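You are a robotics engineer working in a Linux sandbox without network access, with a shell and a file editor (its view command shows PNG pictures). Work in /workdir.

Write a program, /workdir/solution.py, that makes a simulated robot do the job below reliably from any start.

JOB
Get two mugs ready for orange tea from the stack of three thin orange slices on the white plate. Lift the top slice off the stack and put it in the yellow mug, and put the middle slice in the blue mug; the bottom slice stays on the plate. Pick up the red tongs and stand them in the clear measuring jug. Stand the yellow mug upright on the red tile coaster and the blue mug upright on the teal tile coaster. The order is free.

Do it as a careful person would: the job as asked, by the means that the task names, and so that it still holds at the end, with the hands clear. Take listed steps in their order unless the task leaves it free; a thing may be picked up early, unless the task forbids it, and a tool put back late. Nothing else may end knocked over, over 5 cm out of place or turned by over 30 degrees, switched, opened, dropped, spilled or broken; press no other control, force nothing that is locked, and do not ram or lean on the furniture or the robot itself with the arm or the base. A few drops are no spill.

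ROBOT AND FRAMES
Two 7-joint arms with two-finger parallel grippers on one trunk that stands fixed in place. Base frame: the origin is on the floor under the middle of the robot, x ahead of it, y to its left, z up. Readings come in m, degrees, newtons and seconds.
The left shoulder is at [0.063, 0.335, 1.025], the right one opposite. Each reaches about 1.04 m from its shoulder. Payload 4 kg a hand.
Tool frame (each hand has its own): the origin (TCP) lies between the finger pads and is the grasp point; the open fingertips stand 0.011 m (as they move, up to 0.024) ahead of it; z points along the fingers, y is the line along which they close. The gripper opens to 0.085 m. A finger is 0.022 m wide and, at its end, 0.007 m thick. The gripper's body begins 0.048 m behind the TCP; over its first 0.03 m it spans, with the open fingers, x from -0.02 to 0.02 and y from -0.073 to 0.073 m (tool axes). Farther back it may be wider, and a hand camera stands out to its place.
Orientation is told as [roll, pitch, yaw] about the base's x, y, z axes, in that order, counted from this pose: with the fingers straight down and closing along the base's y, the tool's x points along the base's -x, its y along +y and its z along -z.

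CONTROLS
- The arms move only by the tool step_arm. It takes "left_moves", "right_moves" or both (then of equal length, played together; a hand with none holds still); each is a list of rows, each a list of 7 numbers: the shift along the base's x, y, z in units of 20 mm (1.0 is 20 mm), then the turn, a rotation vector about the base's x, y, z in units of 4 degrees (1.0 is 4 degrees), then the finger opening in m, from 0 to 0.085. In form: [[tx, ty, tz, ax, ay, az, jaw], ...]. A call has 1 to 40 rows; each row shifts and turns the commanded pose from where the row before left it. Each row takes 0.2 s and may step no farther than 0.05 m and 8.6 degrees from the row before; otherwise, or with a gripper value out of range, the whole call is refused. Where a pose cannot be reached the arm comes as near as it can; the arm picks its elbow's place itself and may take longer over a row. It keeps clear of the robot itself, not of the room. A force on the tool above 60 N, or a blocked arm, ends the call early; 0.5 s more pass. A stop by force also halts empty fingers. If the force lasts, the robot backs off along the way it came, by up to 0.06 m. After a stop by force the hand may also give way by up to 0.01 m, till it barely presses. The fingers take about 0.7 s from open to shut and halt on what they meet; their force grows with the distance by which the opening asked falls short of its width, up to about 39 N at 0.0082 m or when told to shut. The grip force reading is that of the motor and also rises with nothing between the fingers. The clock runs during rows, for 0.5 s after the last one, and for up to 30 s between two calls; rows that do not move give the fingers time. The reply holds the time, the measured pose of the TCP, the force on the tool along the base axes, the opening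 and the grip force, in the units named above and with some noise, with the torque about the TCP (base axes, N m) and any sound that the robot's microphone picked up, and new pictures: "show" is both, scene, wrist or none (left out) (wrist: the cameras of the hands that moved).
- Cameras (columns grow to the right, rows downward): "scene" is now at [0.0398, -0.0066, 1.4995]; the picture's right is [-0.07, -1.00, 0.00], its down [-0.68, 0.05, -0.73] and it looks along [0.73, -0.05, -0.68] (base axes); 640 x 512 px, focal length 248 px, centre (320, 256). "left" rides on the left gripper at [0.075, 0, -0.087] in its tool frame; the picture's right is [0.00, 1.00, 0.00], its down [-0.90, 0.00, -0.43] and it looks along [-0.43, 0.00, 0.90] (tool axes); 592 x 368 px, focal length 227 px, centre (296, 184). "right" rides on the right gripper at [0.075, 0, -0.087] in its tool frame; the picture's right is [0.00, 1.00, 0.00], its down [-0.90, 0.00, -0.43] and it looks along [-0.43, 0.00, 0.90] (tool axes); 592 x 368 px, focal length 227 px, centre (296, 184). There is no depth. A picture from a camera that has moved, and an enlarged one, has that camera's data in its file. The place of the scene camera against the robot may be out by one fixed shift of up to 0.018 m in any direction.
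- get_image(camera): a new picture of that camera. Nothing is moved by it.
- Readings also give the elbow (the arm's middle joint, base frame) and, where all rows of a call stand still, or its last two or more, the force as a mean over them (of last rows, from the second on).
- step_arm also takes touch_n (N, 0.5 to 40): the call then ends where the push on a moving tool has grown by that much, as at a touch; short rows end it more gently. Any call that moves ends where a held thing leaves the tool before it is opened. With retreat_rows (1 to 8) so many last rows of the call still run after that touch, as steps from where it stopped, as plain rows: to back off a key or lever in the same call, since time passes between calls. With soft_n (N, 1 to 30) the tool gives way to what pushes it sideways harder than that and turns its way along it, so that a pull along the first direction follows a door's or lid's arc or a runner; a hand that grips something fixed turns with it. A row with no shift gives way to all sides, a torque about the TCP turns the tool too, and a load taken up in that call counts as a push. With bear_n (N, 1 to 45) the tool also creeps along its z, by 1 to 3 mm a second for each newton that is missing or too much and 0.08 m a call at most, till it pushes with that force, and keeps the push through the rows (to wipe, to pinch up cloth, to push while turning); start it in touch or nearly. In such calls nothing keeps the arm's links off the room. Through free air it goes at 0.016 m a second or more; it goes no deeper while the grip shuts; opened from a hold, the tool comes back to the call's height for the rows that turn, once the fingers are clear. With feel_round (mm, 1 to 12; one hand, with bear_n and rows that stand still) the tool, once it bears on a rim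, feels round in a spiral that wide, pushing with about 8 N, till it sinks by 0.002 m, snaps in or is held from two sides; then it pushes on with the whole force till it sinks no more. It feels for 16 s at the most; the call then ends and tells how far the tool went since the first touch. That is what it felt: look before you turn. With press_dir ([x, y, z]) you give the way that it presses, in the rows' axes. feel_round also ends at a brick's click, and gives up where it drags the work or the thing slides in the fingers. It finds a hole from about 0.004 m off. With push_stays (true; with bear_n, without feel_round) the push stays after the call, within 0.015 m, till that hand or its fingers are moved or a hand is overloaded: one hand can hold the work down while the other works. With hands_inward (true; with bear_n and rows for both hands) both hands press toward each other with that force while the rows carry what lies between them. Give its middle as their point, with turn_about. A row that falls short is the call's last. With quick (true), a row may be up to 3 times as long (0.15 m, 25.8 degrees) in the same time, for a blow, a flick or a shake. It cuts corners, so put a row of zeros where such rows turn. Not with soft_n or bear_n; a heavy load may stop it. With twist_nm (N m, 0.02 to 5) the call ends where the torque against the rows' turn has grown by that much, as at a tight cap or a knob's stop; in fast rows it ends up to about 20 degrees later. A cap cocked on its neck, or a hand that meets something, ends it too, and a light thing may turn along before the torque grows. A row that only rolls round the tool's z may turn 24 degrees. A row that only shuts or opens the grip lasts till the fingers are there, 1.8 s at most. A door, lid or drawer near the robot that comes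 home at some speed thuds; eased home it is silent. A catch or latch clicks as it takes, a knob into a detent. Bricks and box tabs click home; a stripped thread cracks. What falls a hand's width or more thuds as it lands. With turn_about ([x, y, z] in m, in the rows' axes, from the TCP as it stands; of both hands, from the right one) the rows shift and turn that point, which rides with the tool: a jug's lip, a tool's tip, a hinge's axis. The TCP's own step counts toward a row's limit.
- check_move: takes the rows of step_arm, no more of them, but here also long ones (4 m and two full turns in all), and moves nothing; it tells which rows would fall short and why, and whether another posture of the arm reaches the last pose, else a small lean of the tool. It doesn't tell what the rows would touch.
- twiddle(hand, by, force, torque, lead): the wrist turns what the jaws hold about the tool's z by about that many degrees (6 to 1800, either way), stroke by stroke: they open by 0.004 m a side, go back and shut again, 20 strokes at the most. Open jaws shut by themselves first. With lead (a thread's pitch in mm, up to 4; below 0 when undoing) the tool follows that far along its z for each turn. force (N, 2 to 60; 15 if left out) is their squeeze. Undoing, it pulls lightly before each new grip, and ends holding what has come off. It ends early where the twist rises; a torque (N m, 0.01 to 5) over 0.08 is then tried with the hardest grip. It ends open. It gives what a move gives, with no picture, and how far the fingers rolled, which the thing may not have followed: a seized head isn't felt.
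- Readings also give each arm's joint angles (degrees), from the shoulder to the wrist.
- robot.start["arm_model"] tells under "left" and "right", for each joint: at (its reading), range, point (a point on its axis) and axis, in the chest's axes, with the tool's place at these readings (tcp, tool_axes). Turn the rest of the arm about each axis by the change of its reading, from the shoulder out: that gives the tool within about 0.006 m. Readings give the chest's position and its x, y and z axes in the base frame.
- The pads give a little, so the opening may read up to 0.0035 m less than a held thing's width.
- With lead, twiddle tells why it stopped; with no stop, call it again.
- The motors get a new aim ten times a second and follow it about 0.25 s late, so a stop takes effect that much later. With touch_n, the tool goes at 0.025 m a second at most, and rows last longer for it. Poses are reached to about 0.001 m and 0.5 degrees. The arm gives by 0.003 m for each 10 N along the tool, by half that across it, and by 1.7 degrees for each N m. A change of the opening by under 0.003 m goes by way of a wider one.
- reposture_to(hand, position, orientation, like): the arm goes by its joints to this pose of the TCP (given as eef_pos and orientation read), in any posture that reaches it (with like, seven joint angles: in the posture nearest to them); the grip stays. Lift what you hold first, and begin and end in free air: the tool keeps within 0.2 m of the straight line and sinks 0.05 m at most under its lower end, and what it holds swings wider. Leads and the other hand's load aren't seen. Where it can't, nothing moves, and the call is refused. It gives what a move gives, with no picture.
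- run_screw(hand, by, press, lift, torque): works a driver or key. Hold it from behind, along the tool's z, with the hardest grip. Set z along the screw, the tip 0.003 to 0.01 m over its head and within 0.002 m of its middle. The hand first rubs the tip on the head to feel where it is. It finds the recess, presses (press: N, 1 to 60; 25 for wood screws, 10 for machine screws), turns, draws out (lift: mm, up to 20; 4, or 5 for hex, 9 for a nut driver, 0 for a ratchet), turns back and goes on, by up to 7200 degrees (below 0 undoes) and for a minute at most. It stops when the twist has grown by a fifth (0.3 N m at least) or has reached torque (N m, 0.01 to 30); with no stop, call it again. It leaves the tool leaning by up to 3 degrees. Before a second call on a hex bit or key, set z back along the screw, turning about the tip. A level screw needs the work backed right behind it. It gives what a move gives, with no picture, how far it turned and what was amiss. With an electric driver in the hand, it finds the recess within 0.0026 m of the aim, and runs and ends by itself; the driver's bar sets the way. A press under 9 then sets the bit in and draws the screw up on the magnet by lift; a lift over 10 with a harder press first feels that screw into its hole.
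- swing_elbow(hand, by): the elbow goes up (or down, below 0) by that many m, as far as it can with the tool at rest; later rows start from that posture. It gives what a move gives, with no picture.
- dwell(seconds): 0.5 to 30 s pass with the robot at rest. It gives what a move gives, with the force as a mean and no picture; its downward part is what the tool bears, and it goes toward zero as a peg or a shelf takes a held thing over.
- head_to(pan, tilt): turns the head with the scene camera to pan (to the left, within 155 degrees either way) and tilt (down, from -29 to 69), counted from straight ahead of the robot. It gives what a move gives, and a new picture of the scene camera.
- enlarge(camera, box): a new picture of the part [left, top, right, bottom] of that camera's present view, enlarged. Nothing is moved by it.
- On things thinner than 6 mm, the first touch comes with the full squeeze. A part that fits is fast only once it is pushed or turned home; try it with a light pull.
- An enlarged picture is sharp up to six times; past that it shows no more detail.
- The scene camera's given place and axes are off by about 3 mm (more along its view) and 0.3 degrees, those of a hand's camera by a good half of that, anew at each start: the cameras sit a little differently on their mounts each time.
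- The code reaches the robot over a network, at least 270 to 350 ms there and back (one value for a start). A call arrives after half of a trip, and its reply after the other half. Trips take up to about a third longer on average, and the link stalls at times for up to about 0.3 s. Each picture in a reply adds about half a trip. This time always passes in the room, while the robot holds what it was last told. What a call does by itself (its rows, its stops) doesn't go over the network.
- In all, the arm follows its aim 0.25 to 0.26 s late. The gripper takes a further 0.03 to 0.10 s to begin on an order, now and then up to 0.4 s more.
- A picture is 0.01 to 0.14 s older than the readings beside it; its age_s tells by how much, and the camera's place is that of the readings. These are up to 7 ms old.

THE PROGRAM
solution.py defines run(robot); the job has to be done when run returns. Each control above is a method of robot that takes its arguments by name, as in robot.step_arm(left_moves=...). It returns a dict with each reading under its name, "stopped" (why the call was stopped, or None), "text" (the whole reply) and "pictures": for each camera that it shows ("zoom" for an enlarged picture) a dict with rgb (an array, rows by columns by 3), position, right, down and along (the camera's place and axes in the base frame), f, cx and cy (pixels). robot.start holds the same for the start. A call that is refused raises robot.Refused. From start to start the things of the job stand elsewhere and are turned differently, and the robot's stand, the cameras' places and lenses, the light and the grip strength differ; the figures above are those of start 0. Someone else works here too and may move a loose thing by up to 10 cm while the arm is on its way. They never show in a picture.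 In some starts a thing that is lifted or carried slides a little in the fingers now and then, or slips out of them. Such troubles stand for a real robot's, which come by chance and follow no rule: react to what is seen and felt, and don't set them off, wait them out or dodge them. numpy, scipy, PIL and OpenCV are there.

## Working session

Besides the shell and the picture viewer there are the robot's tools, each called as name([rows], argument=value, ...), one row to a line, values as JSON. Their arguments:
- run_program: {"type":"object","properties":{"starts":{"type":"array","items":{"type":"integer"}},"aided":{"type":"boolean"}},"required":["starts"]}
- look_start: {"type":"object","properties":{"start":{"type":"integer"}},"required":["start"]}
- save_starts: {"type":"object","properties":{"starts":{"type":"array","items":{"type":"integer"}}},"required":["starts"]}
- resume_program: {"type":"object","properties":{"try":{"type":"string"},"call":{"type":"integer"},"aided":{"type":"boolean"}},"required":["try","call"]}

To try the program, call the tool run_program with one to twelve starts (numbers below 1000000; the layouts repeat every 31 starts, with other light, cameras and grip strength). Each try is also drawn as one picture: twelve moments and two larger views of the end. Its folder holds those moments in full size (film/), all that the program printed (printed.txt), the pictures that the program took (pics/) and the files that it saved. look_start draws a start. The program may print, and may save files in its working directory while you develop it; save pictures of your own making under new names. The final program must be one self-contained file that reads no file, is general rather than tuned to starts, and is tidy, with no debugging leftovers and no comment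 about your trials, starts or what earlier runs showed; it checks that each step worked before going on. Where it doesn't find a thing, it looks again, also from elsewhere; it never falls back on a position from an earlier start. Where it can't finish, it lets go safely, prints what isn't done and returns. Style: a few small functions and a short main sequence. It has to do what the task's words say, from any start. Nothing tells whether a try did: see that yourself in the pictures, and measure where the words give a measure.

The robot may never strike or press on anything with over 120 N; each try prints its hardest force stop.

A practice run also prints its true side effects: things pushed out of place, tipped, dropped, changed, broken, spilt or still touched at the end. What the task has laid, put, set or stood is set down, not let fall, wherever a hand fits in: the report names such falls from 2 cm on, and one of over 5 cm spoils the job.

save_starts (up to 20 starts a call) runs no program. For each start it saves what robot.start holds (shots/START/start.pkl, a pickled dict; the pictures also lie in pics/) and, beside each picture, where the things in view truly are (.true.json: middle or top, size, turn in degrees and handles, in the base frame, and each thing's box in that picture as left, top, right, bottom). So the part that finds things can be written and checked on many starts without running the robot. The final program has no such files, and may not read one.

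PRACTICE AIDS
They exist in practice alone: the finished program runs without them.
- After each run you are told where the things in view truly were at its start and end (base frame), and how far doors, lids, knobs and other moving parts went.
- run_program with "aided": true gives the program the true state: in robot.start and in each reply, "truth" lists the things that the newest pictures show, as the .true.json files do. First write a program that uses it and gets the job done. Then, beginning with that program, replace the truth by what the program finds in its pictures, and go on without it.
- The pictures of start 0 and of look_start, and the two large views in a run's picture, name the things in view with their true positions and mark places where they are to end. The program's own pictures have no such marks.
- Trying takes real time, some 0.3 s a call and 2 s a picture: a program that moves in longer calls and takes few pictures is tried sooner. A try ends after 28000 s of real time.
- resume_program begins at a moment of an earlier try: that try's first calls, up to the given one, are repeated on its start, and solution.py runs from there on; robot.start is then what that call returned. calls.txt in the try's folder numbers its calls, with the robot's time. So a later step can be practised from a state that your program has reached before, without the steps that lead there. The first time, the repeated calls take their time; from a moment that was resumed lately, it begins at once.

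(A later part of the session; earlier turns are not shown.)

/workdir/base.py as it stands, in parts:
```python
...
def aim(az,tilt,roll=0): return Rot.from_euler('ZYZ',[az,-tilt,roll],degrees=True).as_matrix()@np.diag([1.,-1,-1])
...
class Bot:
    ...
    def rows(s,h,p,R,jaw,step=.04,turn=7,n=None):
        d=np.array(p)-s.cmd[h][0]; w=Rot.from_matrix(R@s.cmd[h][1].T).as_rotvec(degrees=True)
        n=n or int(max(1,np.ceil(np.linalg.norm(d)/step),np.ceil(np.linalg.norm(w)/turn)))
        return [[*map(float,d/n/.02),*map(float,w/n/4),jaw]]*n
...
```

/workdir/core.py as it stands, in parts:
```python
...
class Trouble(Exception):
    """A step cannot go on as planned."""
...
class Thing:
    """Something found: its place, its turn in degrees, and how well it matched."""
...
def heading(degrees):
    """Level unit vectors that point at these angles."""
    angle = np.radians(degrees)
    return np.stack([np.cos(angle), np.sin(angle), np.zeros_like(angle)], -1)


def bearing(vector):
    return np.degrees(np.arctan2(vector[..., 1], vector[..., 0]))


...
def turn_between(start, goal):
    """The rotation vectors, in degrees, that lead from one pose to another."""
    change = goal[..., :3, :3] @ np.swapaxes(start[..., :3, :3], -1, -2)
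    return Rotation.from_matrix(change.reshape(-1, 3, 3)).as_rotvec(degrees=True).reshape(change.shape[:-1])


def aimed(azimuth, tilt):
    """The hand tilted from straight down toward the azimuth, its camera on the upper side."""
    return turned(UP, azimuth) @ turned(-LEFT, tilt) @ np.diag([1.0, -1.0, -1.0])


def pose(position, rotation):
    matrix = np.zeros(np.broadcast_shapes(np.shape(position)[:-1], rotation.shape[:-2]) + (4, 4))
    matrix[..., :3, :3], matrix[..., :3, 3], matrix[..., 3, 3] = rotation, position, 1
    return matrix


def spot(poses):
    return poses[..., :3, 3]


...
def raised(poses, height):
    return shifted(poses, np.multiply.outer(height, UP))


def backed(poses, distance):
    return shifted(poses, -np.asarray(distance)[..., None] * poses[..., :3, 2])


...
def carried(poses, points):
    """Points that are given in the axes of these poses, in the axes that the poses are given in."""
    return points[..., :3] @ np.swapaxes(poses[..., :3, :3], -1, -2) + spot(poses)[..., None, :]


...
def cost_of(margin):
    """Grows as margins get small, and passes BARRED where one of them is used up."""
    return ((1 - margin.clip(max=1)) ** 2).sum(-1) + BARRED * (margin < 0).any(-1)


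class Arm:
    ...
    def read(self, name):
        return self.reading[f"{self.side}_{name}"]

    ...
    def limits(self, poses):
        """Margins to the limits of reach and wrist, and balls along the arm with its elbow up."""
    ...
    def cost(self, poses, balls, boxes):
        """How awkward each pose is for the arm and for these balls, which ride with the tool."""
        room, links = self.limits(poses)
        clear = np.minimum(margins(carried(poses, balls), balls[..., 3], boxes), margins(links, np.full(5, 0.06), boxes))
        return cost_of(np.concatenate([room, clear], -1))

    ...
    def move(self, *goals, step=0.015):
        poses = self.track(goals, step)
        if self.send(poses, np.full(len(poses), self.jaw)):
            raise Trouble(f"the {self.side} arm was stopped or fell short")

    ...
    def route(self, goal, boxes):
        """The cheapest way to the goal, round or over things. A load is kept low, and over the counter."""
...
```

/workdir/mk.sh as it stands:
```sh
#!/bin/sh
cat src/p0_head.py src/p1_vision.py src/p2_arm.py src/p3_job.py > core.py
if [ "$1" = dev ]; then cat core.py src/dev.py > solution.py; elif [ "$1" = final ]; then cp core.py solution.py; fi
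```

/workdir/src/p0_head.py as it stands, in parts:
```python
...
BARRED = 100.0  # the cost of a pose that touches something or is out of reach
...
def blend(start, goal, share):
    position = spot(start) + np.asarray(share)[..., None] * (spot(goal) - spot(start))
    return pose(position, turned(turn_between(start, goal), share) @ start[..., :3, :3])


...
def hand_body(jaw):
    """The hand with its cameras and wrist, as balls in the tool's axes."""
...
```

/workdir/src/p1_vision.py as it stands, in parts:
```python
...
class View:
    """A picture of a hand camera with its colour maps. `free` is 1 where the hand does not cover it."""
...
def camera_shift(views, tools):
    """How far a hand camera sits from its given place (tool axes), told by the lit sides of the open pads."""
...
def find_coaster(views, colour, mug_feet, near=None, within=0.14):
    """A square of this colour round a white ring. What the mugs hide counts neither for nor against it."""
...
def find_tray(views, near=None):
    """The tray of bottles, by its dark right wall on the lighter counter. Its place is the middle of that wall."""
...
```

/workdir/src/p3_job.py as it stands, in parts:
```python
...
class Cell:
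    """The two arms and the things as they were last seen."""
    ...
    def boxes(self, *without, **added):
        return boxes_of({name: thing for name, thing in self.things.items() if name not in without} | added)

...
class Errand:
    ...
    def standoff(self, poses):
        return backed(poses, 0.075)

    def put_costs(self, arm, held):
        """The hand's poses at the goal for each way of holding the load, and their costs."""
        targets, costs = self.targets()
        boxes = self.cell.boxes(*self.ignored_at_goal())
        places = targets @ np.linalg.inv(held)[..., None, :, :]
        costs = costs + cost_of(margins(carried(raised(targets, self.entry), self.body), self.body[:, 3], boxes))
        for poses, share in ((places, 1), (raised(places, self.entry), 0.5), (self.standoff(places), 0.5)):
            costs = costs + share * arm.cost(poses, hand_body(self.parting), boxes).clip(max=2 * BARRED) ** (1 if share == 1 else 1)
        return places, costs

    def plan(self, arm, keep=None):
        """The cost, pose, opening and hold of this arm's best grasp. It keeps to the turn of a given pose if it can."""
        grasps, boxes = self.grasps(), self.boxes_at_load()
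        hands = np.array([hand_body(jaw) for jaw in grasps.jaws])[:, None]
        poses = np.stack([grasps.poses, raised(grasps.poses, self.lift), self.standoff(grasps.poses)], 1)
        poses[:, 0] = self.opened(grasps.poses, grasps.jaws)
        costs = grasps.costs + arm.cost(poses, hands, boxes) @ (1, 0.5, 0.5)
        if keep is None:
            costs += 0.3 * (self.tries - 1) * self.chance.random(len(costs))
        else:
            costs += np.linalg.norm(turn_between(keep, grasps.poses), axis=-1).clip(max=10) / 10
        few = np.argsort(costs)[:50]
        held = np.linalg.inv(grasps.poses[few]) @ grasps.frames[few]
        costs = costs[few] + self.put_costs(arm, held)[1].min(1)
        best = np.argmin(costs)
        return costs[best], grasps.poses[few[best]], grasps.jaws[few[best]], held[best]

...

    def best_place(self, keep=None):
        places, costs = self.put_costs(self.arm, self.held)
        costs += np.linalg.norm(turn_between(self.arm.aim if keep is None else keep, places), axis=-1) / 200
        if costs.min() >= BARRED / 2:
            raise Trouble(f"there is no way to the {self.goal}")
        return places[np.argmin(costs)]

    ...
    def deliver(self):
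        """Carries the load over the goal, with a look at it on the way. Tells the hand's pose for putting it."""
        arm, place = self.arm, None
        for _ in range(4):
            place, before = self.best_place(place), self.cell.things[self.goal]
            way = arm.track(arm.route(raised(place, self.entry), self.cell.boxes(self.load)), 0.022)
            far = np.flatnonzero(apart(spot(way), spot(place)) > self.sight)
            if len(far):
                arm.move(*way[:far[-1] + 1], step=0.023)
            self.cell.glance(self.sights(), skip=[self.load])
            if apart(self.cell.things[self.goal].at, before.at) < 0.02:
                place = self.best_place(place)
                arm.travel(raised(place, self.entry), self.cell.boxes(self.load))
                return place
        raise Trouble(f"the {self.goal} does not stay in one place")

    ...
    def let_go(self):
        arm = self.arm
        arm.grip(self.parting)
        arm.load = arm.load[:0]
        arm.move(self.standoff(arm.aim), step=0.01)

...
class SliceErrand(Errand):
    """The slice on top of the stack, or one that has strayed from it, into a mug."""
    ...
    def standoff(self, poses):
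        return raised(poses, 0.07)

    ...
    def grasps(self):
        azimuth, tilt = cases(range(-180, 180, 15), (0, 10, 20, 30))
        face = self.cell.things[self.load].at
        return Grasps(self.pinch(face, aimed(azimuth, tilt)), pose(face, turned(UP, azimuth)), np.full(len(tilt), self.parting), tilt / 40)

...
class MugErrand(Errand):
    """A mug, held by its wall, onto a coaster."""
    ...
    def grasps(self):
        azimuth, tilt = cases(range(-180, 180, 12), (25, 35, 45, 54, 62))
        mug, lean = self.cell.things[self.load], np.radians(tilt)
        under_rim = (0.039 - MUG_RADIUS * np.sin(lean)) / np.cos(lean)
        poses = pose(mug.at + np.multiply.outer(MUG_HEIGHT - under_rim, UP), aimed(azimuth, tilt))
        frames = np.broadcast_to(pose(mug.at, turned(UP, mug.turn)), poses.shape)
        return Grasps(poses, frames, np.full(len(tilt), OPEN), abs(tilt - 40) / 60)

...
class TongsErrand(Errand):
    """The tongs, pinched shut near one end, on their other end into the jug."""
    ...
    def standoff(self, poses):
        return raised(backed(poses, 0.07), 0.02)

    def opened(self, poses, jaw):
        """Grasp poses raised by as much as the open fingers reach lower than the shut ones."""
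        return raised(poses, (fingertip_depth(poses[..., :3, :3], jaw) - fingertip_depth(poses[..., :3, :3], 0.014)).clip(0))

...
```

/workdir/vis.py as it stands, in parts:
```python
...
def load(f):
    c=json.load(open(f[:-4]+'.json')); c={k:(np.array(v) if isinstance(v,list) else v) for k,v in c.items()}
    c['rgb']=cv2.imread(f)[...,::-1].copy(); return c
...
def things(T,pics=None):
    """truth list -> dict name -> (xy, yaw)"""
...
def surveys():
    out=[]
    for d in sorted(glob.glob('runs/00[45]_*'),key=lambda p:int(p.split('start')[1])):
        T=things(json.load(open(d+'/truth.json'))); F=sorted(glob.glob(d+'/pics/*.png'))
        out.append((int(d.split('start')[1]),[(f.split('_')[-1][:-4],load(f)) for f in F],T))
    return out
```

```bash
cd /workdir && cat > lay.py <<'E'
import pickle,core as S,numpy as np
from vis import *
AL=np.array([-.4312,0,.9023]); DN=np.array([-.9023,0,-.4312]); CM=np.array([[0,1.,0],DN,AL])
def tool(p):
    R=np.array([p['right'],p['down'],p['along']]).T@CM; M=np.eye(4); M[:3,:3]=R; M[:3,3]=p['position']-R@[.075,0,-.087]; return M
L={}
for s,P,T in surveys():
    vs=[]
    for h in('left','right'):
        ps=[p for c,p in P[3:] if c==h][:2]; v=[S.View(p,.085) for p in ps]; tt=[tool(p) for p in ps]
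        a,b,ab=S.camera_shift(v[:1],tt[:1]),S.camera_shift(v[1:],tt[1:]),S.camera_shift(v,tt)
        print(s,h,np.round(1000*(a-ab),1),np.round(1000*(b-ab),1),end=' ')
        vs+=[S.View(p,.085,t[:3,:3]@ab,v[0].cast) for p,t in zip(ps,tt)]
    print()
    th=lambda m,z=0:(np.append(m[0],.875+z),m[1])
    ft=[th(m)[0] for m in T['mugs']]
    c={k:S.find_coaster(vs,k,ft) for k in('red','teal')}; tr=S.find_tray(vs)
    L[s]={'yellow mug':th(T['mugs'][0]),'blue mug':th(T['mugs'][1]),'red coaster':(c['red'].at,c['red'].turn),'teal coaster':(c['teal'].at,c['teal'].turn),'stack':th(T['slice'],.029),'plate':th((T['slice'][0]+[.017,.03],0)),'jug':th(T['jug']),'tongs':th(T['tongs']),'tray':(tr.at,0)}
pickle.dump(L,open('layouts.pkl','wb'))
E
python3 lay.py
cat > tp.py <<'E'
import pickle,core as S,numpy as np,time,sys
class Fake:
    def __init__(s):
        s.start={'left_eef_pos':[.35,.6,1.25],'left_orientation':[0,0,0],'right_eef_pos':[.35,-.6,1.25],'right_orientation':[0,0,0]}
def desc(p):
    z=p[:3,2]; az=S.bearing(z); tl=np.degrees(np.arccos(-z[2])); r=S.turn_between(S.pose(np.zeros(3),S.aimed(az,tl)),p)
    return 'az%4.0f t%3.0f r%4.0f'%(az,tl,r@z)
def trial(L,tag,quiet=False):
    cell=S.Cell.__new__(S.Cell); cell.arms=[S.Arm(Fake(),h) for h in('left','right')]; cell.filled=set()
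    cell.things={k:S.Thing(v[0].copy(),v[1]) for k,v in L.items()}
    slices=[S.SliceErrand(cell,'stack',m,'') for m in S.MUGS]; mugs=[S.MugErrand(cell,m,c,'') for m,c in zip(S.MUGS,S.COASTERS)]
    mugs.sort(key=lambda e:-cell.things[e.goal].at[0]); res=[]
    for e in slices+mugs+[S.TongsErrand(cell,'tongs','jug','')]:
        t=time.time(); e.tries=1
        for a in cell.arms: a.aim=a.rest; a.load=a.load[:0]; a.jaw=.085
        arm,pl=min(((a,e.plan(a)) for a in cell.arms),key=lambda c:c[1][0]); cost,g,arm.jaw,e.held=pl; e.arm=arm
        msg=''
        try:
            if cost>=50: raise S.Trouble('no plan')
            arm.route(e.standoff(g),cell.boxes()); arm.aim=S.raised(g,e.lift); arm.jaw={'S':.055,'M':.078,'T':.014}[type(e).__name__[0]]
            arm.load=np.c_[S.carried(e.held,e.body),e.body[:,3]]; p=e.best_place()
            w=arm.route(S.raised(p,e.entry),cell.boxes(e.load)); ln=np.linalg.norm(np.diff(S.spot(np.concatenate([arm.aim[None],w])),axis=0),axis=1).sum()
            fr=g@e.held
            msg='%s | %s rise %.2f len %.2f'%(desc(g),desc(p),S.spot(w)[:,2].max()-S.spot(arm.aim)[2],ln)
            if isinstance(e,S.SliceErrand): cell.filled.add(e.goal); cell.things['stack'].at[2]-=.008
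            elif isinstance(e,S.MugErrand): f=p@e.held; cell.things[e.load]=S.Thing(S.spot(f),S.bearing(f[:3,0]))
            else:
                msg+=' tips' if fr[:3,0]@S.heading(cell.things['tongs'].turn)>0 else ' HINGE'
                msg+=' pitch %.0f'%np.degrees(np.arcsin(e.held[2,0]))+' roll %.0f'%np.degrees(np.arcsin(g[2,1]))
                cell.things['tongs stood']=cell.things['jug']; del cell.things['tongs']
            arm.aim=e.standoff(p); arm.load=arm.load[:0]; arm.jaw=.085; arm.route(arm.rest.copy(),cell.boxes())
        except S.Trouble as x: msg+=' !!! '+str(x)
        res.append((cost,msg))
        if not quiet or '!!!' in msg: print(tag,e.load[:6],e.goal[:6],arm.side[0],'%.1f'%cost,msg,'%.1fs'%(time.time()-t),flush=True)
    return res
if __name__=='__main__':
    L=pickle.load(open('layouts.pkl','rb'))
    for s in L:
        if len(sys.argv)<2 or str(s) in sys.argv: trial(L[s],s)
E
python3 tp.py
```

```text
0 left [0. 0. 0.] [0. 0. 0.] 0 right [ 0.   0.  -0.2] [0. 0. 0.] 
2 left [0. 0. 0.] [0. 0. 0.] 2 right [0. 0. 0.] [0. 0. 0.] 
3 left [-0.2  0.   0.2] [0. 0. 0.] 3 right [0. 0. 0.] [0. 0. 0.] 
4 left [0. 0. 0.] [0. 0. 0.] 4 right [0. 0. 0.] [0. 0. 0.] 
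5 left [ 0.   0.  -0.2] [0.  0.  0.2] 5 right [ 0.   0.  -0.3] [0.2 0.  0. ] 
6 left [0. 0. 0.] [0.2 0.  0. ] 6 right [ 0.   0.  -0.2] [0. 0. 0.] 
7 left [0. 0. 0.] [0.  0.  0.2] 7 right [ 0.2  0.  -0.2] [ 0.   0.  -0.2] 
8 left [0.  0.  0.2] [0. 0. 0.] 8 right [ 0.  -0.2  0.2] [0. 0. 0.] 
9 left [0. 0. 0.] [0. 0. 0.] 9 right [0. 0. 0.] [0. 0. 0.] 
10 left [0. 0. 0.] [ 0.   0.  -0.2] 10 right [0. 0. 0.] [0.  0.  0.2] 
11 left [ 0.   0.  -0.3] [0. 0. 0.] 11 right [ 0.   0.  -0.5] [0. 0. 0.] 
12 left [0. 0. 0.] [0. 0. 0.] 12 right [-0.3  0.   0.3] [0.  0.  0.3] 
13 left [0. 0. 0.] [0. 0. 0.] 13 right [0. 0. 0.] [0.  0.  0.2] 
14 left [0. 0. 0.] [0. 0. 0.] 14 right [0. 0. 0.] [0. 0. 0.] 
15 left [0. 0. 0.] [0. 0. 0.] 15 right [0. 0. 0.] [0. 0. 0.] 
17 left [0. 0. 0.] [0. 0. 0.] 17 right [ 0.2  0.  -0.2] [0.  0.  0.2] 
0 stack yellow r 0.5 az   0 t  0 r  90 | az   0 t  0 r  45 rise 0.07 len 0.51 2.1s
0 stack blue m r 0.7 az   0 t  0 r  90 | az   0 t  0 r  60 rise 0.08 len 0.35 2.0s
0 yellow red co r 0.1 az  12 t 35 r   0 | az   7 t 35 r  -0 rise 0.00 len 0.41 1.1s
0 blue m teal c l 0.1 az -84 t 35 r  -0 | az -89 t 35 r   0 rise -0.00 len 0.16 1.2s
0 tongs jug l 1.2 az  16 t 25 r  -0 | az -60 t 82 r 180 rise 0.29 len 0.47 tips pitch 25 roll 0 1.5s
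2 stack yellow r 0.5 az   0 t  0 r  75 | az   0 t  0 r  45 rise 0.07 len 0.44 2.1s
2 stack blue m r 0.7 az   0 t  0 r  75 | az -45 t 16 r  -0 rise 0.08 len 0.38 2.2s
2 yellow red co r 0.1 az  72 t 35 r   0 | az  64 t 35 r  -0 rise 0.00 len 0.32 1.2s
2 blue m teal c r 0.1 az  48 t 35 r   0 | az  44 t 35 r   0 rise 0.00 len 0.18 1.2s
2 tongs jug l 1.7 az  29 t 25 r   0 | az -75 t 48 r 180 rise 0.31 len 0.38 HINGE pitch 25 roll 0 1.4s
3 stack yellow r 0.5 az   0 t  0 r  75 | az -45 t  8 r  -0 rise 0.07 len 0.46 2.1s
3 stack blue m r 0.7 az   0 t  0 r  75 | az -60 t  8 r   0 rise 0.08 len 0.29 2.1s
3 blue m teal c r 0.2 az  36 t 35 r   0 | az  32 t 35 r   0 rise 0.00 len 0.37 1.5s
3 yellow red co r 0.1 az  84 t 35 r   0 | az  80 t 35 r   0 rise 0.00 len 0.14 1.5s
3 tongs jug l 1.6 az 108 t 15 r 180 | az -30 t 58 r  -0 rise 0.30 len 0.54 tips pitch 15 roll -0 1.4s
4 stack yellow r 0.7 az  30 t 10 r  -0 | az  30 t 18 r  -0 rise 0.07 len 0.50 2.2s
4 stack blue m r 0.8 az   0 t  0 r  90 | az -60 t 16 r   0 rise 0.08 len 0.44 2.1s
4 blue m teal c r 0.7 az  12 t 54 r   0 | az  10 t 54 r  -0 rise 0.00 len 0.34 1.3s
4 yellow red co r 0.2 az  48 t 54 r   0 | az  25 t 54 r  -0 rise 0.00 len 0.35 1.4s
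4 tongs jug l 3.1 az  22 t 46 r -17 | az -90 t 28 r 180 rise 0.32 len 0.51 HINGE pitch 45 roll 12 1.4s
5 stack yellow r 0.5 az   0 t  0 r  75 | az -15 t 24 r  -0 rise 0.08 len 0.52 2.4s
5 stack blue m r 0.7 az   0 t  0 r  75 | az -45 t  8 r  -0 rise 0.08 len 0.37 2.1s
5 yellow red co r 0.2 az  72 t 35 r   0 | az  57 t 35 r  -0 rise 0.00 len 0.38 1.3s
5 blue m teal c r 0.2 az  60 t 35 r   0 | az  57 t 35 r   0 rise 0.00 len 0.44 1.2s
5 tongs jug l 1.8 az  21 t 25 r  -0 | az -75 t 48 r 180 rise 0.28 len 0.41 HINGE pitch 25 roll 0 1.4s
6 stack yellow r 0.5 az   0 t  0 r  90 | az   0 t  0 r  45 rise 0.07 len 0.49 2.2s
6 stack blue m r 0.7 az   0 t  0 r  90 | az   0 t  0 r  75 rise 0.08 len 0.33 2.3s
6 blue m teal c l 0.2 az -60 t 54 r   0 | az -40 t 54 r  -0 rise 0.02 len 0.43 1.3s
6 yellow red co r 0.3 az  84 t 35 r   0 | az  58 t 35 r  -0 rise 0.00 len 0.30 1.2s
6 tongs jug l 1.9 az  -3 t 25 r   0 | az  30 t 82 r-180 rise 0.30 len 0.49 HINGE pitch 25 roll 0 !!! the left arm finds no free way 1.5s
7 stack yellow r 0.5 az   0 t  0 r  90 | az -30 t  8 r   0 rise 0.07 len 0.58 2.2s
7 stack blue m r 0.7 az   0 t  0 r  90 | az -60 t  8 r   0 rise 0.08 len 0.37 2.2s
7 yellow red co r 0.1 az  36 t 35 r   0 | az  34 t 35 r   0 rise 0.00 len 0.32 1.4s
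7 blue m teal c l 0.1 az-108 t 35 r   0 | az -61 t 35 r  -0 rise 0.00 len 0.16 1.3s
7 tongs jug l 1.8 az  -3 t 25 r   0 | az  60 t 82 r-180 rise 0.30 len 0.66 HINGE pitch 25 roll 0 1.4s
8 stack yellow r 0.5 az   0 t  0 r  75 | az   0 t  0 r  45 rise 0.07 len 0.46 2.0s
8 stack blue m r 0.7 az   0 t  0 r  75 | az -60 t  8 r   0 rise 0.08 len 0.36 2.3s
8 yellow red co r 0.3 az  72 t 35 r   0 | az  42 t 35 r   0 rise 0.00 len 0.44 1.5s
8 blue m teal c l 0.1 az -96 t 35 r  -0 | az -90 t 35 r  -0 rise 0.00 len 0.18 1.3s
8 tongs jug l 1.7 az  26 t 25 r   0 | az -75 t 82 r 180 rise 0.30 len 0.46 HINGE pitch 25 roll 0 1.7s
9 stack yellow r 0.8 az -15 t 10 r  -0 | az  30 t 34 r   0 rise 0.08 len 0.59 2.2s
9 stack blue m r 0.7 az   0 t  0 r   0 | az   0 t  0 r   0 rise 0.08 len 0.36 2.2s
9 yellow red co r 0.3 az  24 t 45 r   0 | az  28 t 45 r   0 rise 0.00 len 0.49 1.3s
9 blue m teal c l 0.1 az -36 t 35 r   0 | az -31 t 35 r   0 rise -0.00 len 0.32 1.5s
9 tongs jug l 1.1 az   5 t 25 r  -0 | az  90 t 48 r-180 rise 0.30 len 0.41 tips pitch 25 roll 0 1.5s
10 stack yellow r 0.5 az   0 t  0 r  90 | az -15 t 16 r  -0 rise 0.08 len 0.62 2.1s
10 stack blue m r 0.7 az   0 t  0 r  90 | az -75 t  8 r   0 rise 0.08 len 0.27 2.3s
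10 blue m teal c r 0.2 az -12 t 35 r  -0 | az -10 t 35 r   0 rise 0.00 len 0.31 1.3s
10 yellow red co l 0.2 az -12 t 35 r  -0 | az -13 t 35 r  -0 rise 0.00 len 0.19 1.3s
10 tongs jug l 1.1 az -47 t 25 r   0 | az  60 t 48 r 180 rise 0.30 len 0.38 tips pitch 25 roll 0 1.6s
11 stack yellow r 0.5 az   0 t  0 r  75 | az -15 t 16 r   0 rise 0.08 len 0.58 2.3s
11 stack blue m r 0.7 az   0 t  0 r  75 | az   0 t  0 r  60 rise 0.08 len 0.33 2.4s
11 blue m teal c l 0.8 az -24 t 54 r  -0 | az -20 t 54 r  -0 rise 0.00 len 0.40 1.4s
11 yellow red co l 1.0 az   0 t 45 r   0 | az -17 t 45 r  -0 rise 0.02 len 0.45 1.3s
11 tongs jug l 2.5 az -61 t 28 r-153 | az -15 t 48 r  -0 rise 0.31 len 0.53 HINGE pitch 25 roll 12 1.4s
12 stack yellow r 0.5 az   0 t  0 r  75 | az -15 t 24 r  -0 rise 0.08 len 0.58 2.1s
12 stack blue m r 0.7 az   0 t  0 r  75 | az -45 t 16 r  -0 rise 0.08 len 0.35 2.1s
12 yellow red co r 0.3 az  72 t 45 r   0 | az  41 t 45 r   0 rise 0.00 len 0.39 1.2s
12 blue m teal c r 0.2 az   0 t 35 r   0 | az   6 t 35 r  -0 rise 0.00 len 0.21 1.3s
12 tongs jug l 1.1 az -53 t 25 r   0 | az  60 t 82 r-180 rise 0.29 len 0.47 tips pitch 25 roll 0 1.5s
13 stack yellow r 0.5 az   0 t  0 r  75 | az -30 t 16 r   0 rise 0.08 len 0.56 2.4s
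13 stack blue m r 0.7 az   0 t  0 r  75 | az   0 t  0 r  60 rise 0.08 len 0.36 2.1s
13 yellow red co r 0.2 az  72 t 35 r   0 | az  67 t 35 r  -0 rise 0.00 len 0.30 1.5s
13 blue m teal c l 0.1 az -72 t 35 r  -0 | az -75 t 35 r   0 rise 0.00 len 0.12 1.2s
13 tongs jug l 2.0 az-107 t 19 r -39 | az  45 t 92 r-180 rise 0.28 len 0.47 tips pitch 15 roll 12 1.4s
14 stack yellow r 0.7 az   0 t 10 r   0 | az   0 t 10 r   0 rise 0.07 len 0.51 2.1s
14 stack blue m r 0.8 az   0 t 10 r   0 | az   0 t 26 r   0 rise 0.09 len 0.35 2.3s
14 blue m teal c r 0.7 az  96 t 54 r   0 | az  31 t 54 r  -0 rise 0.00 len 0.27 1.5s
14 yellow red co l 0.1 az -36 t 35 r   0 | az -36 t 35 r   0 rise 0.00 len 0.23 1.3s
14 tongs jug l 2.6 az -13 t 28 r-120 | az  15 t 58 r  -0 rise 0.29 len 0.59 tips pitch 15 roll 24 1.5s
15 stack yellow r 0.5 az   0 t  0 r  75 | az   0 t 24 r  -0 rise 0.08 len 0.55 2.2s
15 stack blue m r 0.7 az   0 t  0 r  75 | az   0 t  0 r  60 rise 0.08 len 0.36 2.1s
15 blue m teal c l 0.2 az -72 t 45 r   0 | az -33 t 45 r   0 rise 0.00 len 0.41 1.2s
15 yellow red co l 0.1 az -12 t 35 r  -0 | az -17 t 35 r  -0 rise 0.00 len 0.26 1.4s
15 tongs jug l 1.6 az  66 t 34 r 134 | az -15 t 48 r  -0 rise 0.30 len 0.56 tips pitch 25 roll -24 1.3s
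17 stack yellow r 0.5 az   0 t  0 r  90 | az -45 t  8 r  -0 rise 0.07 len 0.46 2.1s
17 stack blue m r 0.7 az   0 t  0 r  90 | az   0 t  0 r  60 rise 0.08 len 0.36 2.0s
17 yellow red co l 0.4 az -24 t 35 r  -0 | az -19 t 35 r   0 rise 0.03 len 0.28 1.3s
17 blue m teal c l 0.1 az -84 t 35 r  -0 | az -60 t 35 r   0 rise 0.00 len 0.24 1.3s
17 tongs jug l 1.7 az -54 t 34 r-134 | az -30 t 48 r  -0 rise 0.30 len 0.51 tips pitch 25 roll 24 1.5s
```

```bash
cd /workdir && python3 - <<'E'
s=open('src/p3_job.py').read()
s=s.replace('''    def put_costs(self, arm, held):
        """The hand's poses at the goal for each way of holding the load, and their costs."""''','''    def put_costs(self, arm, start, held):
        """The hand's poses at the goal for each way of holding the load, and their costs when coming from start."""''')
s=s.replace('''            costs = costs + share * arm.cost(poses, hand_body(self.parting), boxes).clip(max=2 * BARRED) ** (1 if share == 1 else 1)
        return places, costs
''','''            costs = costs + share * arm.cost(poses, hand_body(self.parting), boxes)
        start = start[..., None, :, :]
        wrist_midway = arm.limits(blend(start, places, 0.5))[0][..., -1:]
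        return places, costs + cost_of(wrist_midway) + np.linalg.norm(turn_between(start, places), axis=-1) / 200
''')
s=s.replace("self.put_costs(arm, held)[1]","self.put_costs(arm, grasps.poses[few], held)[1]")
s=s.replace('''        places, costs = self.put_costs(self.arm, self.held)
        costs += np.linalg.norm(turn_between(self.arm.aim if keep is None else keep, places), axis=-1) / 200
''','''        places, costs = self.put_costs(self.arm, self.arm.aim, self.held)
''').replace("def best_place(self, keep=None):","def best_place(self):").replace("self.best_place(place)","self.best_place()").replace("arm, place = self.arm, None\n","arm = self.arm\n")
open('src/p3_job.py','w').write(s)
s=open('src/p0_head.py').read()
s=s.replace('''    position = spot(start) + np.asarray(share)[..., None] * (spot(goal) - spot(start))
''','''    position = spot(start) + np.asarray(share)[..., None] * (spot(goal) - spot(start))
''')
open('src/p0_head.py','w').write(s)
E
cat > src/dev.py <<'E'


# ================================================================ development wrapper (not part of the final program)
import time as _time, traceback as _tb, json as _json
_LOG = []
def _log(*a):
    _LOG.append(" ".join(str(x) for x in a)); open("log.txt", "a").write(_LOG[-1] + "\n")
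def _r(v, k=1000): return "[" + " ".join("%.0f" % (k * x) if k == 1 else "%.1f" % (k * x) for x in np.ravel(v)) + "]"
class _Proxy:
    def __init__(s, robot):
        s.r = robot; s.start = robot.start; s.Refused = robot.Refused; s.aided = "truth" in robot.start; s.known = []; s.n = 0; s.cell = None; s.truth(robot.start)
    def truth(s, o, side=None):
        for t in o.get("truth", []):
            if not any(n in t["name"] for n in ("mug", "slice", "coaster", "jug", "tongs", "plate")): continue
            same = [k for k in s.known if k["name"] == t["name"]]
            d = [np.linalg.norm(np.subtract(k["centre"], t["centre"])) + abs(k.get("tilt", 0) - t.get("tilt", 0)) / 1000 for k in same]
            if not d or min(d) > 0.0019:
                extra = ""
                if side:
                    M = pose(o[side + "_eef_pos"], Rotation.from_euler("xyz", o[side + "_orientation"], degrees=True).as_matrix() @ np.diag([-1., 1, -1]))
                    c = (np.linalg.inv(M) @ np.append(t["centre"], 1))[:3]
                    extra = "tool " + _r(c) if np.linalg.norm(c) < .2 else "dist %.2f" % np.linalg.norm(c)
                _log("      T", t["name"], t["centre"], "yaw", t.get("yaw"), "tilt", t.get("tilt"), t.get("foot_top_z"), extra)
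                cap = {"orange slice": 3, "mug": 2, "tile coaster": 2}.get(t["name"], 1)
                now = [u["centre"] for u in o["truth"] if u["name"] == t["name"]]
                if len(same) >= cap:
                    gone = [k for k in same if not any(np.linalg.norm(np.subtract(k["centre"], c)) < .0019 for c in now)] or same
                    s.known.remove(min(gone, key=lambda k: np.linalg.norm(np.subtract(k["centre"], t["centre"]))))
                s.known.append(t)
    def step_arm(s, **kw):
        side = "left" if "left_moves" in kw else "right"; rows = np.array(kw[side + "_moves"]); s.n += 1
        arm = [a for a in _ARMS if a.side == side][0]
        if s.aided and TRUTH_EVERY and spot(arm.aim)[2] + rows[:, 2].sum() * .02 < 1.21 + .2 * len(arm.load): kw["show"] = "scene"
        o = s.r.step_arm(**kw)
        goal = spot(arm.aim) + rows[:, :3].sum(0) * .02
        notes = [l for l in o["text"].split("\n") if "out of reach" in l or "sound" in l or "heard" in l]
        _log(s.n, "t%.0f" % o["clock"], side[0], len(rows), "touch" if "touch_n" in kw else "", np.round(goal, 3), "err", _r(o[side + "_eef_pos"] - goal), "jaw %.3f w %.4f g %.0f" % (rows[-1, -1], o[side + "_width"], o[side + "_gripper_force"]), "F", _r(o[side + "_force"], 1), "J", _r(o[side + "_joint angles"], 1), (o["stopped"] or "")[:110], *notes)
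        s.truth(o, side); return o
    def __getattr__(s, name):
        def call(**kw):
            s.n += 1; o = getattr(s.r, name)(**kw); _log(s.n, name, kw); s.truth(o); return o
        return call
_ARMS = []; TRUTH_EVERY = True
def _wrap(cls, name, after=None, before=None):
    f = getattr(cls, name)
    def g(self, *a, **k):
        if before: before(self, *a, **k)
        t = _time.process_time(); o = f(self, *a, **k)
        if after: after(self, o, _time.process_time() - t, *a, **k)
        return o
    setattr(cls, name, g)
def _desc(p):
    z = p[:3, 2]; return "%s az%.0f t%.0f xaz%.0f" % (np.round(spot(p), 3), bearing(z), np.degrees(np.arccos(np.clip(-z[2], -1, 1))), bearing(p[:3, 0]))
_wrap(Arm, "__init__", lambda s, o, t, *a: _ARMS.append(s))
_wrap(Cell, "find", lambda s, o, t, name, views, near: _log("    F", name, None if o.at is None else np.round(o.at, 4), "%.0f m%.2f" % (o.turn, o.match), "" if near is None or o.at is None else "d" + _r(o.at - near), "%.1fs" % t) if o.match > .15 or len(views) > 2 else None)
_wrap(Errand, "plan", lambda s, o, t, arm, keep=None: _log("  PLAN", arm.side, "%.2f" % o[0], _desc(o[1]), "%.1fs" % t))
_wrap(Errand, "best_place", lambda s, o, t: _log("  PLACE", _desc(o)))
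_wrap(Errand, "carry_out", lambda s, o, t: _log("END", {k: v for k, v in vars(s).items() if k in ("rim", "inside", "note")}), lambda s: _log("ERRAND", s.words))
_wrap(Cell, "survey", None, lambda s: _log("SURVEY"))
_wrap(Trouble, "__init__", None, lambda s, *a: _log("TROUBLE", *a))
_wrap(SliceErrand, "feel_top", lambda s, o, t, r: _log("  TOP %.4f" % o))
_run = run
def run(robot):
    open("log.txt", "w")
    try: _run(_Proxy(robot))
    except BaseException as e:
        if not isinstance(e, Exception): raise
        _log(_tb.format_exc()); print(_tb.format_exc()[-600:])
E
./mk.sh dev; python3 tp.py 6 7 8 13 | grep tongs; python3 -c "import solution"
```

```text
6 tongs jug l 2.6 az  -3 t 25 r   0 | az-105 t 48 r 180 rise 0.28 len 0.39 HINGE pitch 25 roll 0 !!! the left arm finds no free way 1.6s
7 tongs jug l 2.5 az  -3 t 25 r   0 | az  60 t 82 r-180 rise 0.30 len 0.66 HINGE pitch 25 roll 0 1.5s
8 tongs jug l 2.3 az  26 t 25 r   0 | az -75 t 82 r 180 rise 0.30 len 0.46 HINGE pitch 25 roll 0 1.6s
13 tongs jug l 2.7 az-107 t 19 r -39 | az  45 t 92 r-180 rise 0.28 len 0.47 tips pitch 15 roll 12 1.5s
```

```bash
cd /workdir && cat > t3.py <<'E'
import tp,core as S,numpy as np,pickle
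L=pickle.load(open('layouts.pkl','rb'))
r0=S.Arm.route
def route(self,goal,boxes):
    try: return r0(self,goal,boxes)
    except S.Trouble:
        import sys; tb=sys.exc_info()[2].tb_next; v=tb.tb_frame.f_locals
        b=v['best']; print(np.round(S.spot(v['ways'][b]),3)); print(np.round(v['strain'][b],1)); print(np.round(self.limits(v['poses'][b])[0],1).T); raise
S.Arm.route=route
print(L[6]); tp.trial(L[6],6,True)
E
python3 t3.py
```

```text
{'yellow mug': (array([ 0.50484364, -0.03508553,  0.875     ]), -70.0), 'blue mug': (array([ 0.46405188, -0.21849615,  0.875     ]), -44.0), 'red coaster': (array([ 0.678, -0.239,  0.875]), np.float64(54.5)), 'teal coaster': (array([ 0.845, -0.118,  0.875]), np.float64(33.5)), 'stack': (array([ 0.56 , -0.461,  0.904]), 0), 'plate': (array([ 0.577, -0.431,  0.875]), 0), 'jug': (array([0.51975567, 0.14999787, 0.875     ]), -89.0), 'tongs': (array([0.74891588, 0.25547602, 0.875     ]), 177.0), 'tray': (array([0.702, 0.472, 0.875]), 0)}
[[0.527 0.176 1.127]
 [0.527 0.176 1.15 ]
 [0.35  0.6   1.25 ]
 [0.35  0.6   1.25 ]]
[102.3 102.3 102.3 102.3 102.3 102.1 102.1 102.1 102.1 102.1 101.7   1.3
   0.8   0.7   0.6   0.4   0.2   0.    0.    0.    0.    0.    0.    0.
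   0.    0.    0.    0.    0.    0. ]
[[2.6 2.6 2.6 2.6 2.5 2.5 2.5 2.4 2.4 2.4 2.3 2.2 2.1 2.2 2.2 2.3 2.5 2.7
  3.  3.2 3.2 3.2 3.2 3.2 3.2 3.2 3.2 3.2 3.2 3.2]
 [5.3 5.3 5.3 5.3 5.3 5.3 5.3 5.3 5.3 5.3 5.1 4.9 4.6 4.3 3.9 3.6 3.2 2.9
  2.6 2.3 2.3 2.3 2.3 2.3 2.3 2.3 2.3 2.3 2.3 2.3]
 [6.2 6.3 6.3 6.3 6.3 6.4 6.4 6.4 6.4 6.5 6.6 6.6 6.6 6.6 6.6 6.5 6.3 6.2
  6.  5.8 5.8 5.8 5.8 5.8 5.8 5.8 5.8 5.8 5.8 5.8]
 [0.9 0.9 0.8 0.8 0.8 0.8 0.8 0.8 0.7 0.7 0.5 0.3 0.2 0.2 0.2 0.4 0.6 0.9
  1.3 1.7 1.7 1.7 1.7 1.7 1.7 1.7 1.7 1.7 1.7 1.7]
 [0.5 0.5 0.5 0.5 0.5 0.5 0.5 0.5 0.5 0.5 0.6 0.8 1.  1.2 1.3 1.5 1.7 1.9
  2.  2.1 2.1 2.1 2.1 2.1 2.1 2.1 2.1 2.1 2.1 2.1]]
6 tongs jug l 2.6 az  -3 t 25 r   0 | az-105 t 48 r 180 rise 0.28 len 0.39 HINGE pitch 25 roll 0 !!! the left arm finds no free way 1.6s
```

```bash
cd /workdir && python3 - <<'E'
s=open('src/p3_job.py').read()
s=s.replace('''    def put_costs(self''','''    def retreat(self, poses):
        return self.standoff(poses)

    def put_costs(self''')
s=s.replace("(self.standoff(places), 0.5)","(self.retreat(places), 0.5)").replace("arm.move(self.standoff(arm.aim), step=0.01)","arm.move(self.retreat(arm.aim), step=0.01)")
s=s.replace('''        return raised(backed(poses, 0.07), 0.02)
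''','''        return raised(backed(poses, 0.07), 0.02)

    def retreat(self, poses):
        return backed(poses, 0.13)
''')
open('src/p3_job.py','w').write(s)
E
./mk.sh dev; python3 tp.py 6 | tail -1
```

```text
6 tongs jug l 2.7 az  -3 t 25 r   0 | az  30 t 82 r-180 rise 0.30 len 0.49 HINGE pitch 25 roll 0 !!! the left arm finds no free way 1.3s
```

run_program(starts=[0,2,9,4], aided=true)

```text
start 0: the program ran to its end; ended at 19 s after 4 calls; force stops 0; side effects: none; picture: runs/006_start0/film.png
truly, at the start (base frame, m): orange slice middle [0.56, -0.431, 0.9], turned 90.0 degrees; mug middle [0.49, -0.004, 0.92], turned -19.0 degrees; orange slice middle [0.56, -0.431, 0.892], turned 90.0 degrees; mug middle [0.498, -0.174, 0.92], turned -103.0 degrees; tongs middle [0.776, 0.157, 0.89], turned 16.0 degrees; measuring jug middle [0.505, 0.231, 0.947], turned 120.0 degrees; tile coaster middle [0.848, -0.088, 0.879], turned 41.0 degrees; tile coaster middle [0.648, -0.089, 0.879], turned 79.0 degrees
truly, at the end (base frame, m): orange slice middle [0.56, -0.431, 0.9], turned 90.0 degrees; mug middle [0.49, -0.004, 0.92], turned -19.0 degrees; orange slice middle [0.56, -0.431, 0.892], turned 90.0 degrees; mug middle [0.498, -0.174, 0.92], turned -103.0 degrees; tongs middle [0.776, 0.157, 0.89], turned 16.0 degrees; measuring jug middle [0.505, 0.231, 0.947], turned 120.0 degrees; tile coaster middle [0.848, -0.088, 0.879], turned 41.0 degrees; tile coaster middle [0.648, -0.089, 0.879], turned 79.0 degrees
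 views.append(arm.look())
                 ~~~~~~~~^^
  File "solution.py", line 632, in look
    picture, tool = self.reading["pictures"][self.side], self.measured()
                                                         ~~~~~~~~~~~~~^^
  File "solution.py", line 536, in measured
    turn = Rotation.from_euler("xyz", self.read("orientation"), degrees=True).as_matrix()
                                      ~~~~~~~~~^^^^^^^^^^^^^^^
  File "solution.py", line 533, in read
    return self.reading[f"{self.side}_{name}"]
           ~~~~~~~~~~~~^^^^^^^^^^^^^^^^^^^^^^^
KeyError: 'left_orientation'

start 2: the program ran to its end; ended at 19 s after 4 calls; force stops 0; side effects: none; picture: runs/006_start2/film.png
truly, at the start (base frame, m): orange slice middle [0.497, -0.31, 0.9], turned 90.0 degrees; mug middle [0.435, 0.081, 0.92], turned 92.0 degrees; orange slice middle [0.497, -0.31, 0.892], turned 90.0 degrees; mug middle [0.571, 0.007, 0.92], turned 52.0 degrees; tongs middle [0.701, 0.36, 0.89], turned -151.0 degrees; measuring jug middle [0.453, 0.368, 0.947], turned -84.0 degrees; tile coaster middle [0.721, 0.108, 0.879], turned -26.0 degrees; tile coaster middle [0.708, -0.116, 0.879], turned -19.0 degrees; fruit plate middle [0.514, -0.28, 0.884], turned 90.0 degrees; orange slice middle [0.497, -0.31, 0.884], turned 90.0 degrees
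truly, at the end (base frame, m): orange slice middle [0.497, -0.31, 0.9], turned 90.0 degrees; mug middle [0.435, 0.081, 0.92], turned 92.0 degrees; orange slice middle [0.497, -0.31, 0.892], turned 90.0 degrees; mug middle [0.571, 0.007, 0.92], turned 52.0 degrees; tongs middle [0.701, 0.36, 0.89], turned -151.0 degrees; measuring jug middle [0.453, 0.368, 0.947], turned -84.0 degrees; tile coaster middle [0.721, 0.108, 0.879], turned -26.0 degrees; tile coaster middle [0.708, -0.116, 0.879], turned -19.0 degrees
 views.append(arm.look())
                 ~~~~~~~~^^
  File "solution.py", line 632, in look
    picture, tool = self.reading["pictures"][self.side], self.measured()
                                                         ~~~~~~~~~~~~~^^
  File "solution.py", line 536, in measured
    turn = Rotation.from_euler("xyz", self.read("orientation"), degrees=True).as_matrix()
                                      ~~~~~~~~~^^^^^^^^^^^^^^^
  File "solution.py", line 533, in read
    return self.reading[f"{self.side}_{name}"]
           ~~~~~~~~~~~~^^^^^^^^^^^^^^^^^^^^^^^
KeyError: 'left_orientation'

start 9: the program ran to its end; ended at 19 s after 4 calls; force stops 0; side effects: none; picture: runs/006_start9/film.png
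truly, at the start (base frame, m): orange slice middle [0.56, -0.264, 0.9], turned 90.0 degrees; mug middle [0.506, 0.269, 0.92], turned 176.0 degrees; orange slice middle [0.56, -0.264, 0.892], turned 90.0 degrees; mug middle [0.502, 0.018, 0.92], turned -17.0 degrees; tongs middle [0.735, 0.322, 0.89], turned 5.0 degrees; measuring jug middle [0.474, 0.435, 0.947], turned 90.0 degrees; tile coaster middle [0.857, -0.066, 0.879], turned -50.0 degrees; tile coaster middle [0.798, 0.098, 0.879], turned 37.0 degrees; fruit plate middle [0.577, -0.234, 0.884], turned 90.0 degrees; orange slice middle [0.56, -0.264, 0.884], turned 90.0 degrees
truly, at the end (base frame, m): orange slice middle [0.56, -0.264, 0.9], turned 90.0 degrees; mug middle [0.506, 0.269, 0.92], turned 176.0 degrees; orange slice middle [0.56, -0.264, 0.892], turned 90.0 degrees; mug middle [0.502, 0.018, 0.92], turned -17.0 degrees; tongs middle [0.735, 0.322, 0.89], turned 5.0 degrees; measuring jug middle [0.474, 0.435, 0.947], turned 90.0 degrees; tile coaster middle [0.857, -0.066, 0.879], turned -50.0 degrees; tile coaster middle [0.798, 0.098, 0.879], turned 37.0 degrees
 views.append(arm.look())
                 ~~~~~~~~^^
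  File "solution.py", line 632, in look
    picture, tool = self.reading["pictures"][self.side], self.measured()
                                                         ~~~~~~~~~~~~~^^
  File "solution.py", line 536, in measured
    turn = Rotation.from_euler("xyz", self.read("orientation"), degrees=True).as_matrix()
                                      ~~~~~~~~~^^^^^^^^^^^^^^^
  File "solution.py", line 533, in read
    return self.reading[f"{self.side}_{name}"]
           ~~~~~~~~~~~~^^^^^^^^^^^^^^^^^^^^^^^
KeyError: 'left_orientation'

start 4: the program ran to its end; ended at 18 s after 4 calls; force stops 0; side effects: none; picture: runs/006_start4/film.png
truly, at the start (base frame, m): orange slice middle [0.698, -0.46, 0.9], turned 90.0 degrees; mug middle [0.597, -0.015, 0.92], turned 71.0 degrees; orange slice middle [0.698, -0.46, 0.892], turned 90.0 degrees; mug middle [0.624, -0.163, 0.92], turned 170.0 degrees; tongs middle [0.983, 0.226, 0.89], turned -146.0 degrees; measuring jug middle [0.515, 0.227, 0.947], turned -108.0 degrees; tile coaster middle [0.932, -0.098, 0.879], turned 156.0 degrees; tile coaster middle [0.978, -0.225, 0.879], turned -97.0 degrees
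truly, at the end (base frame, m): orange slice middle [0.698, -0.46, 0.9], turned 90.0 degrees; mug middle [0.597, -0.015, 0.92], turned 71.0 degrees; orange slice middle [0.698, -0.46, 0.892], turned 90.0 degrees; mug middle [0.624, -0.163, 0.92], turned 170.0 degrees; tongs middle [0.983, 0.226, 0.89], turned -146.0 degrees; measuring jug middle [0.515, 0.227, 0.947], turned -108.0 degrees; tile coaster middle [0.932, -0.098, 0.879], turned 156.0 degrees; tile coaster middle [0.978, -0.225, 0.879], turned -97.0 degrees; hand gel bottle middle [0.585, 0.46, 0.975], turned -18.0 degrees
 views.append(arm.look())
                 ~~~~~~~~^^
  File "solution.py", line 632, in look
    picture, tool = self.reading["pictures"][self.side], self.measured()
                                                         ~~~~~~~~~~~~~^^
  File "solution.py", line 536, in measured
    turn = Rotation.from_euler("xyz", self.read("orientation"), degrees=True).as_matrix()
                                      ~~~~~~~~~^^^^^^^^^^^^^^^
  File "solution.py", line 533, in read
    return self.reading[f"{self.side}_{name}"]
           ~~~~~~~~~~~~^^^^^^^^^^^^^^^^^^^^^^^
KeyError: 'left_orientation'
```

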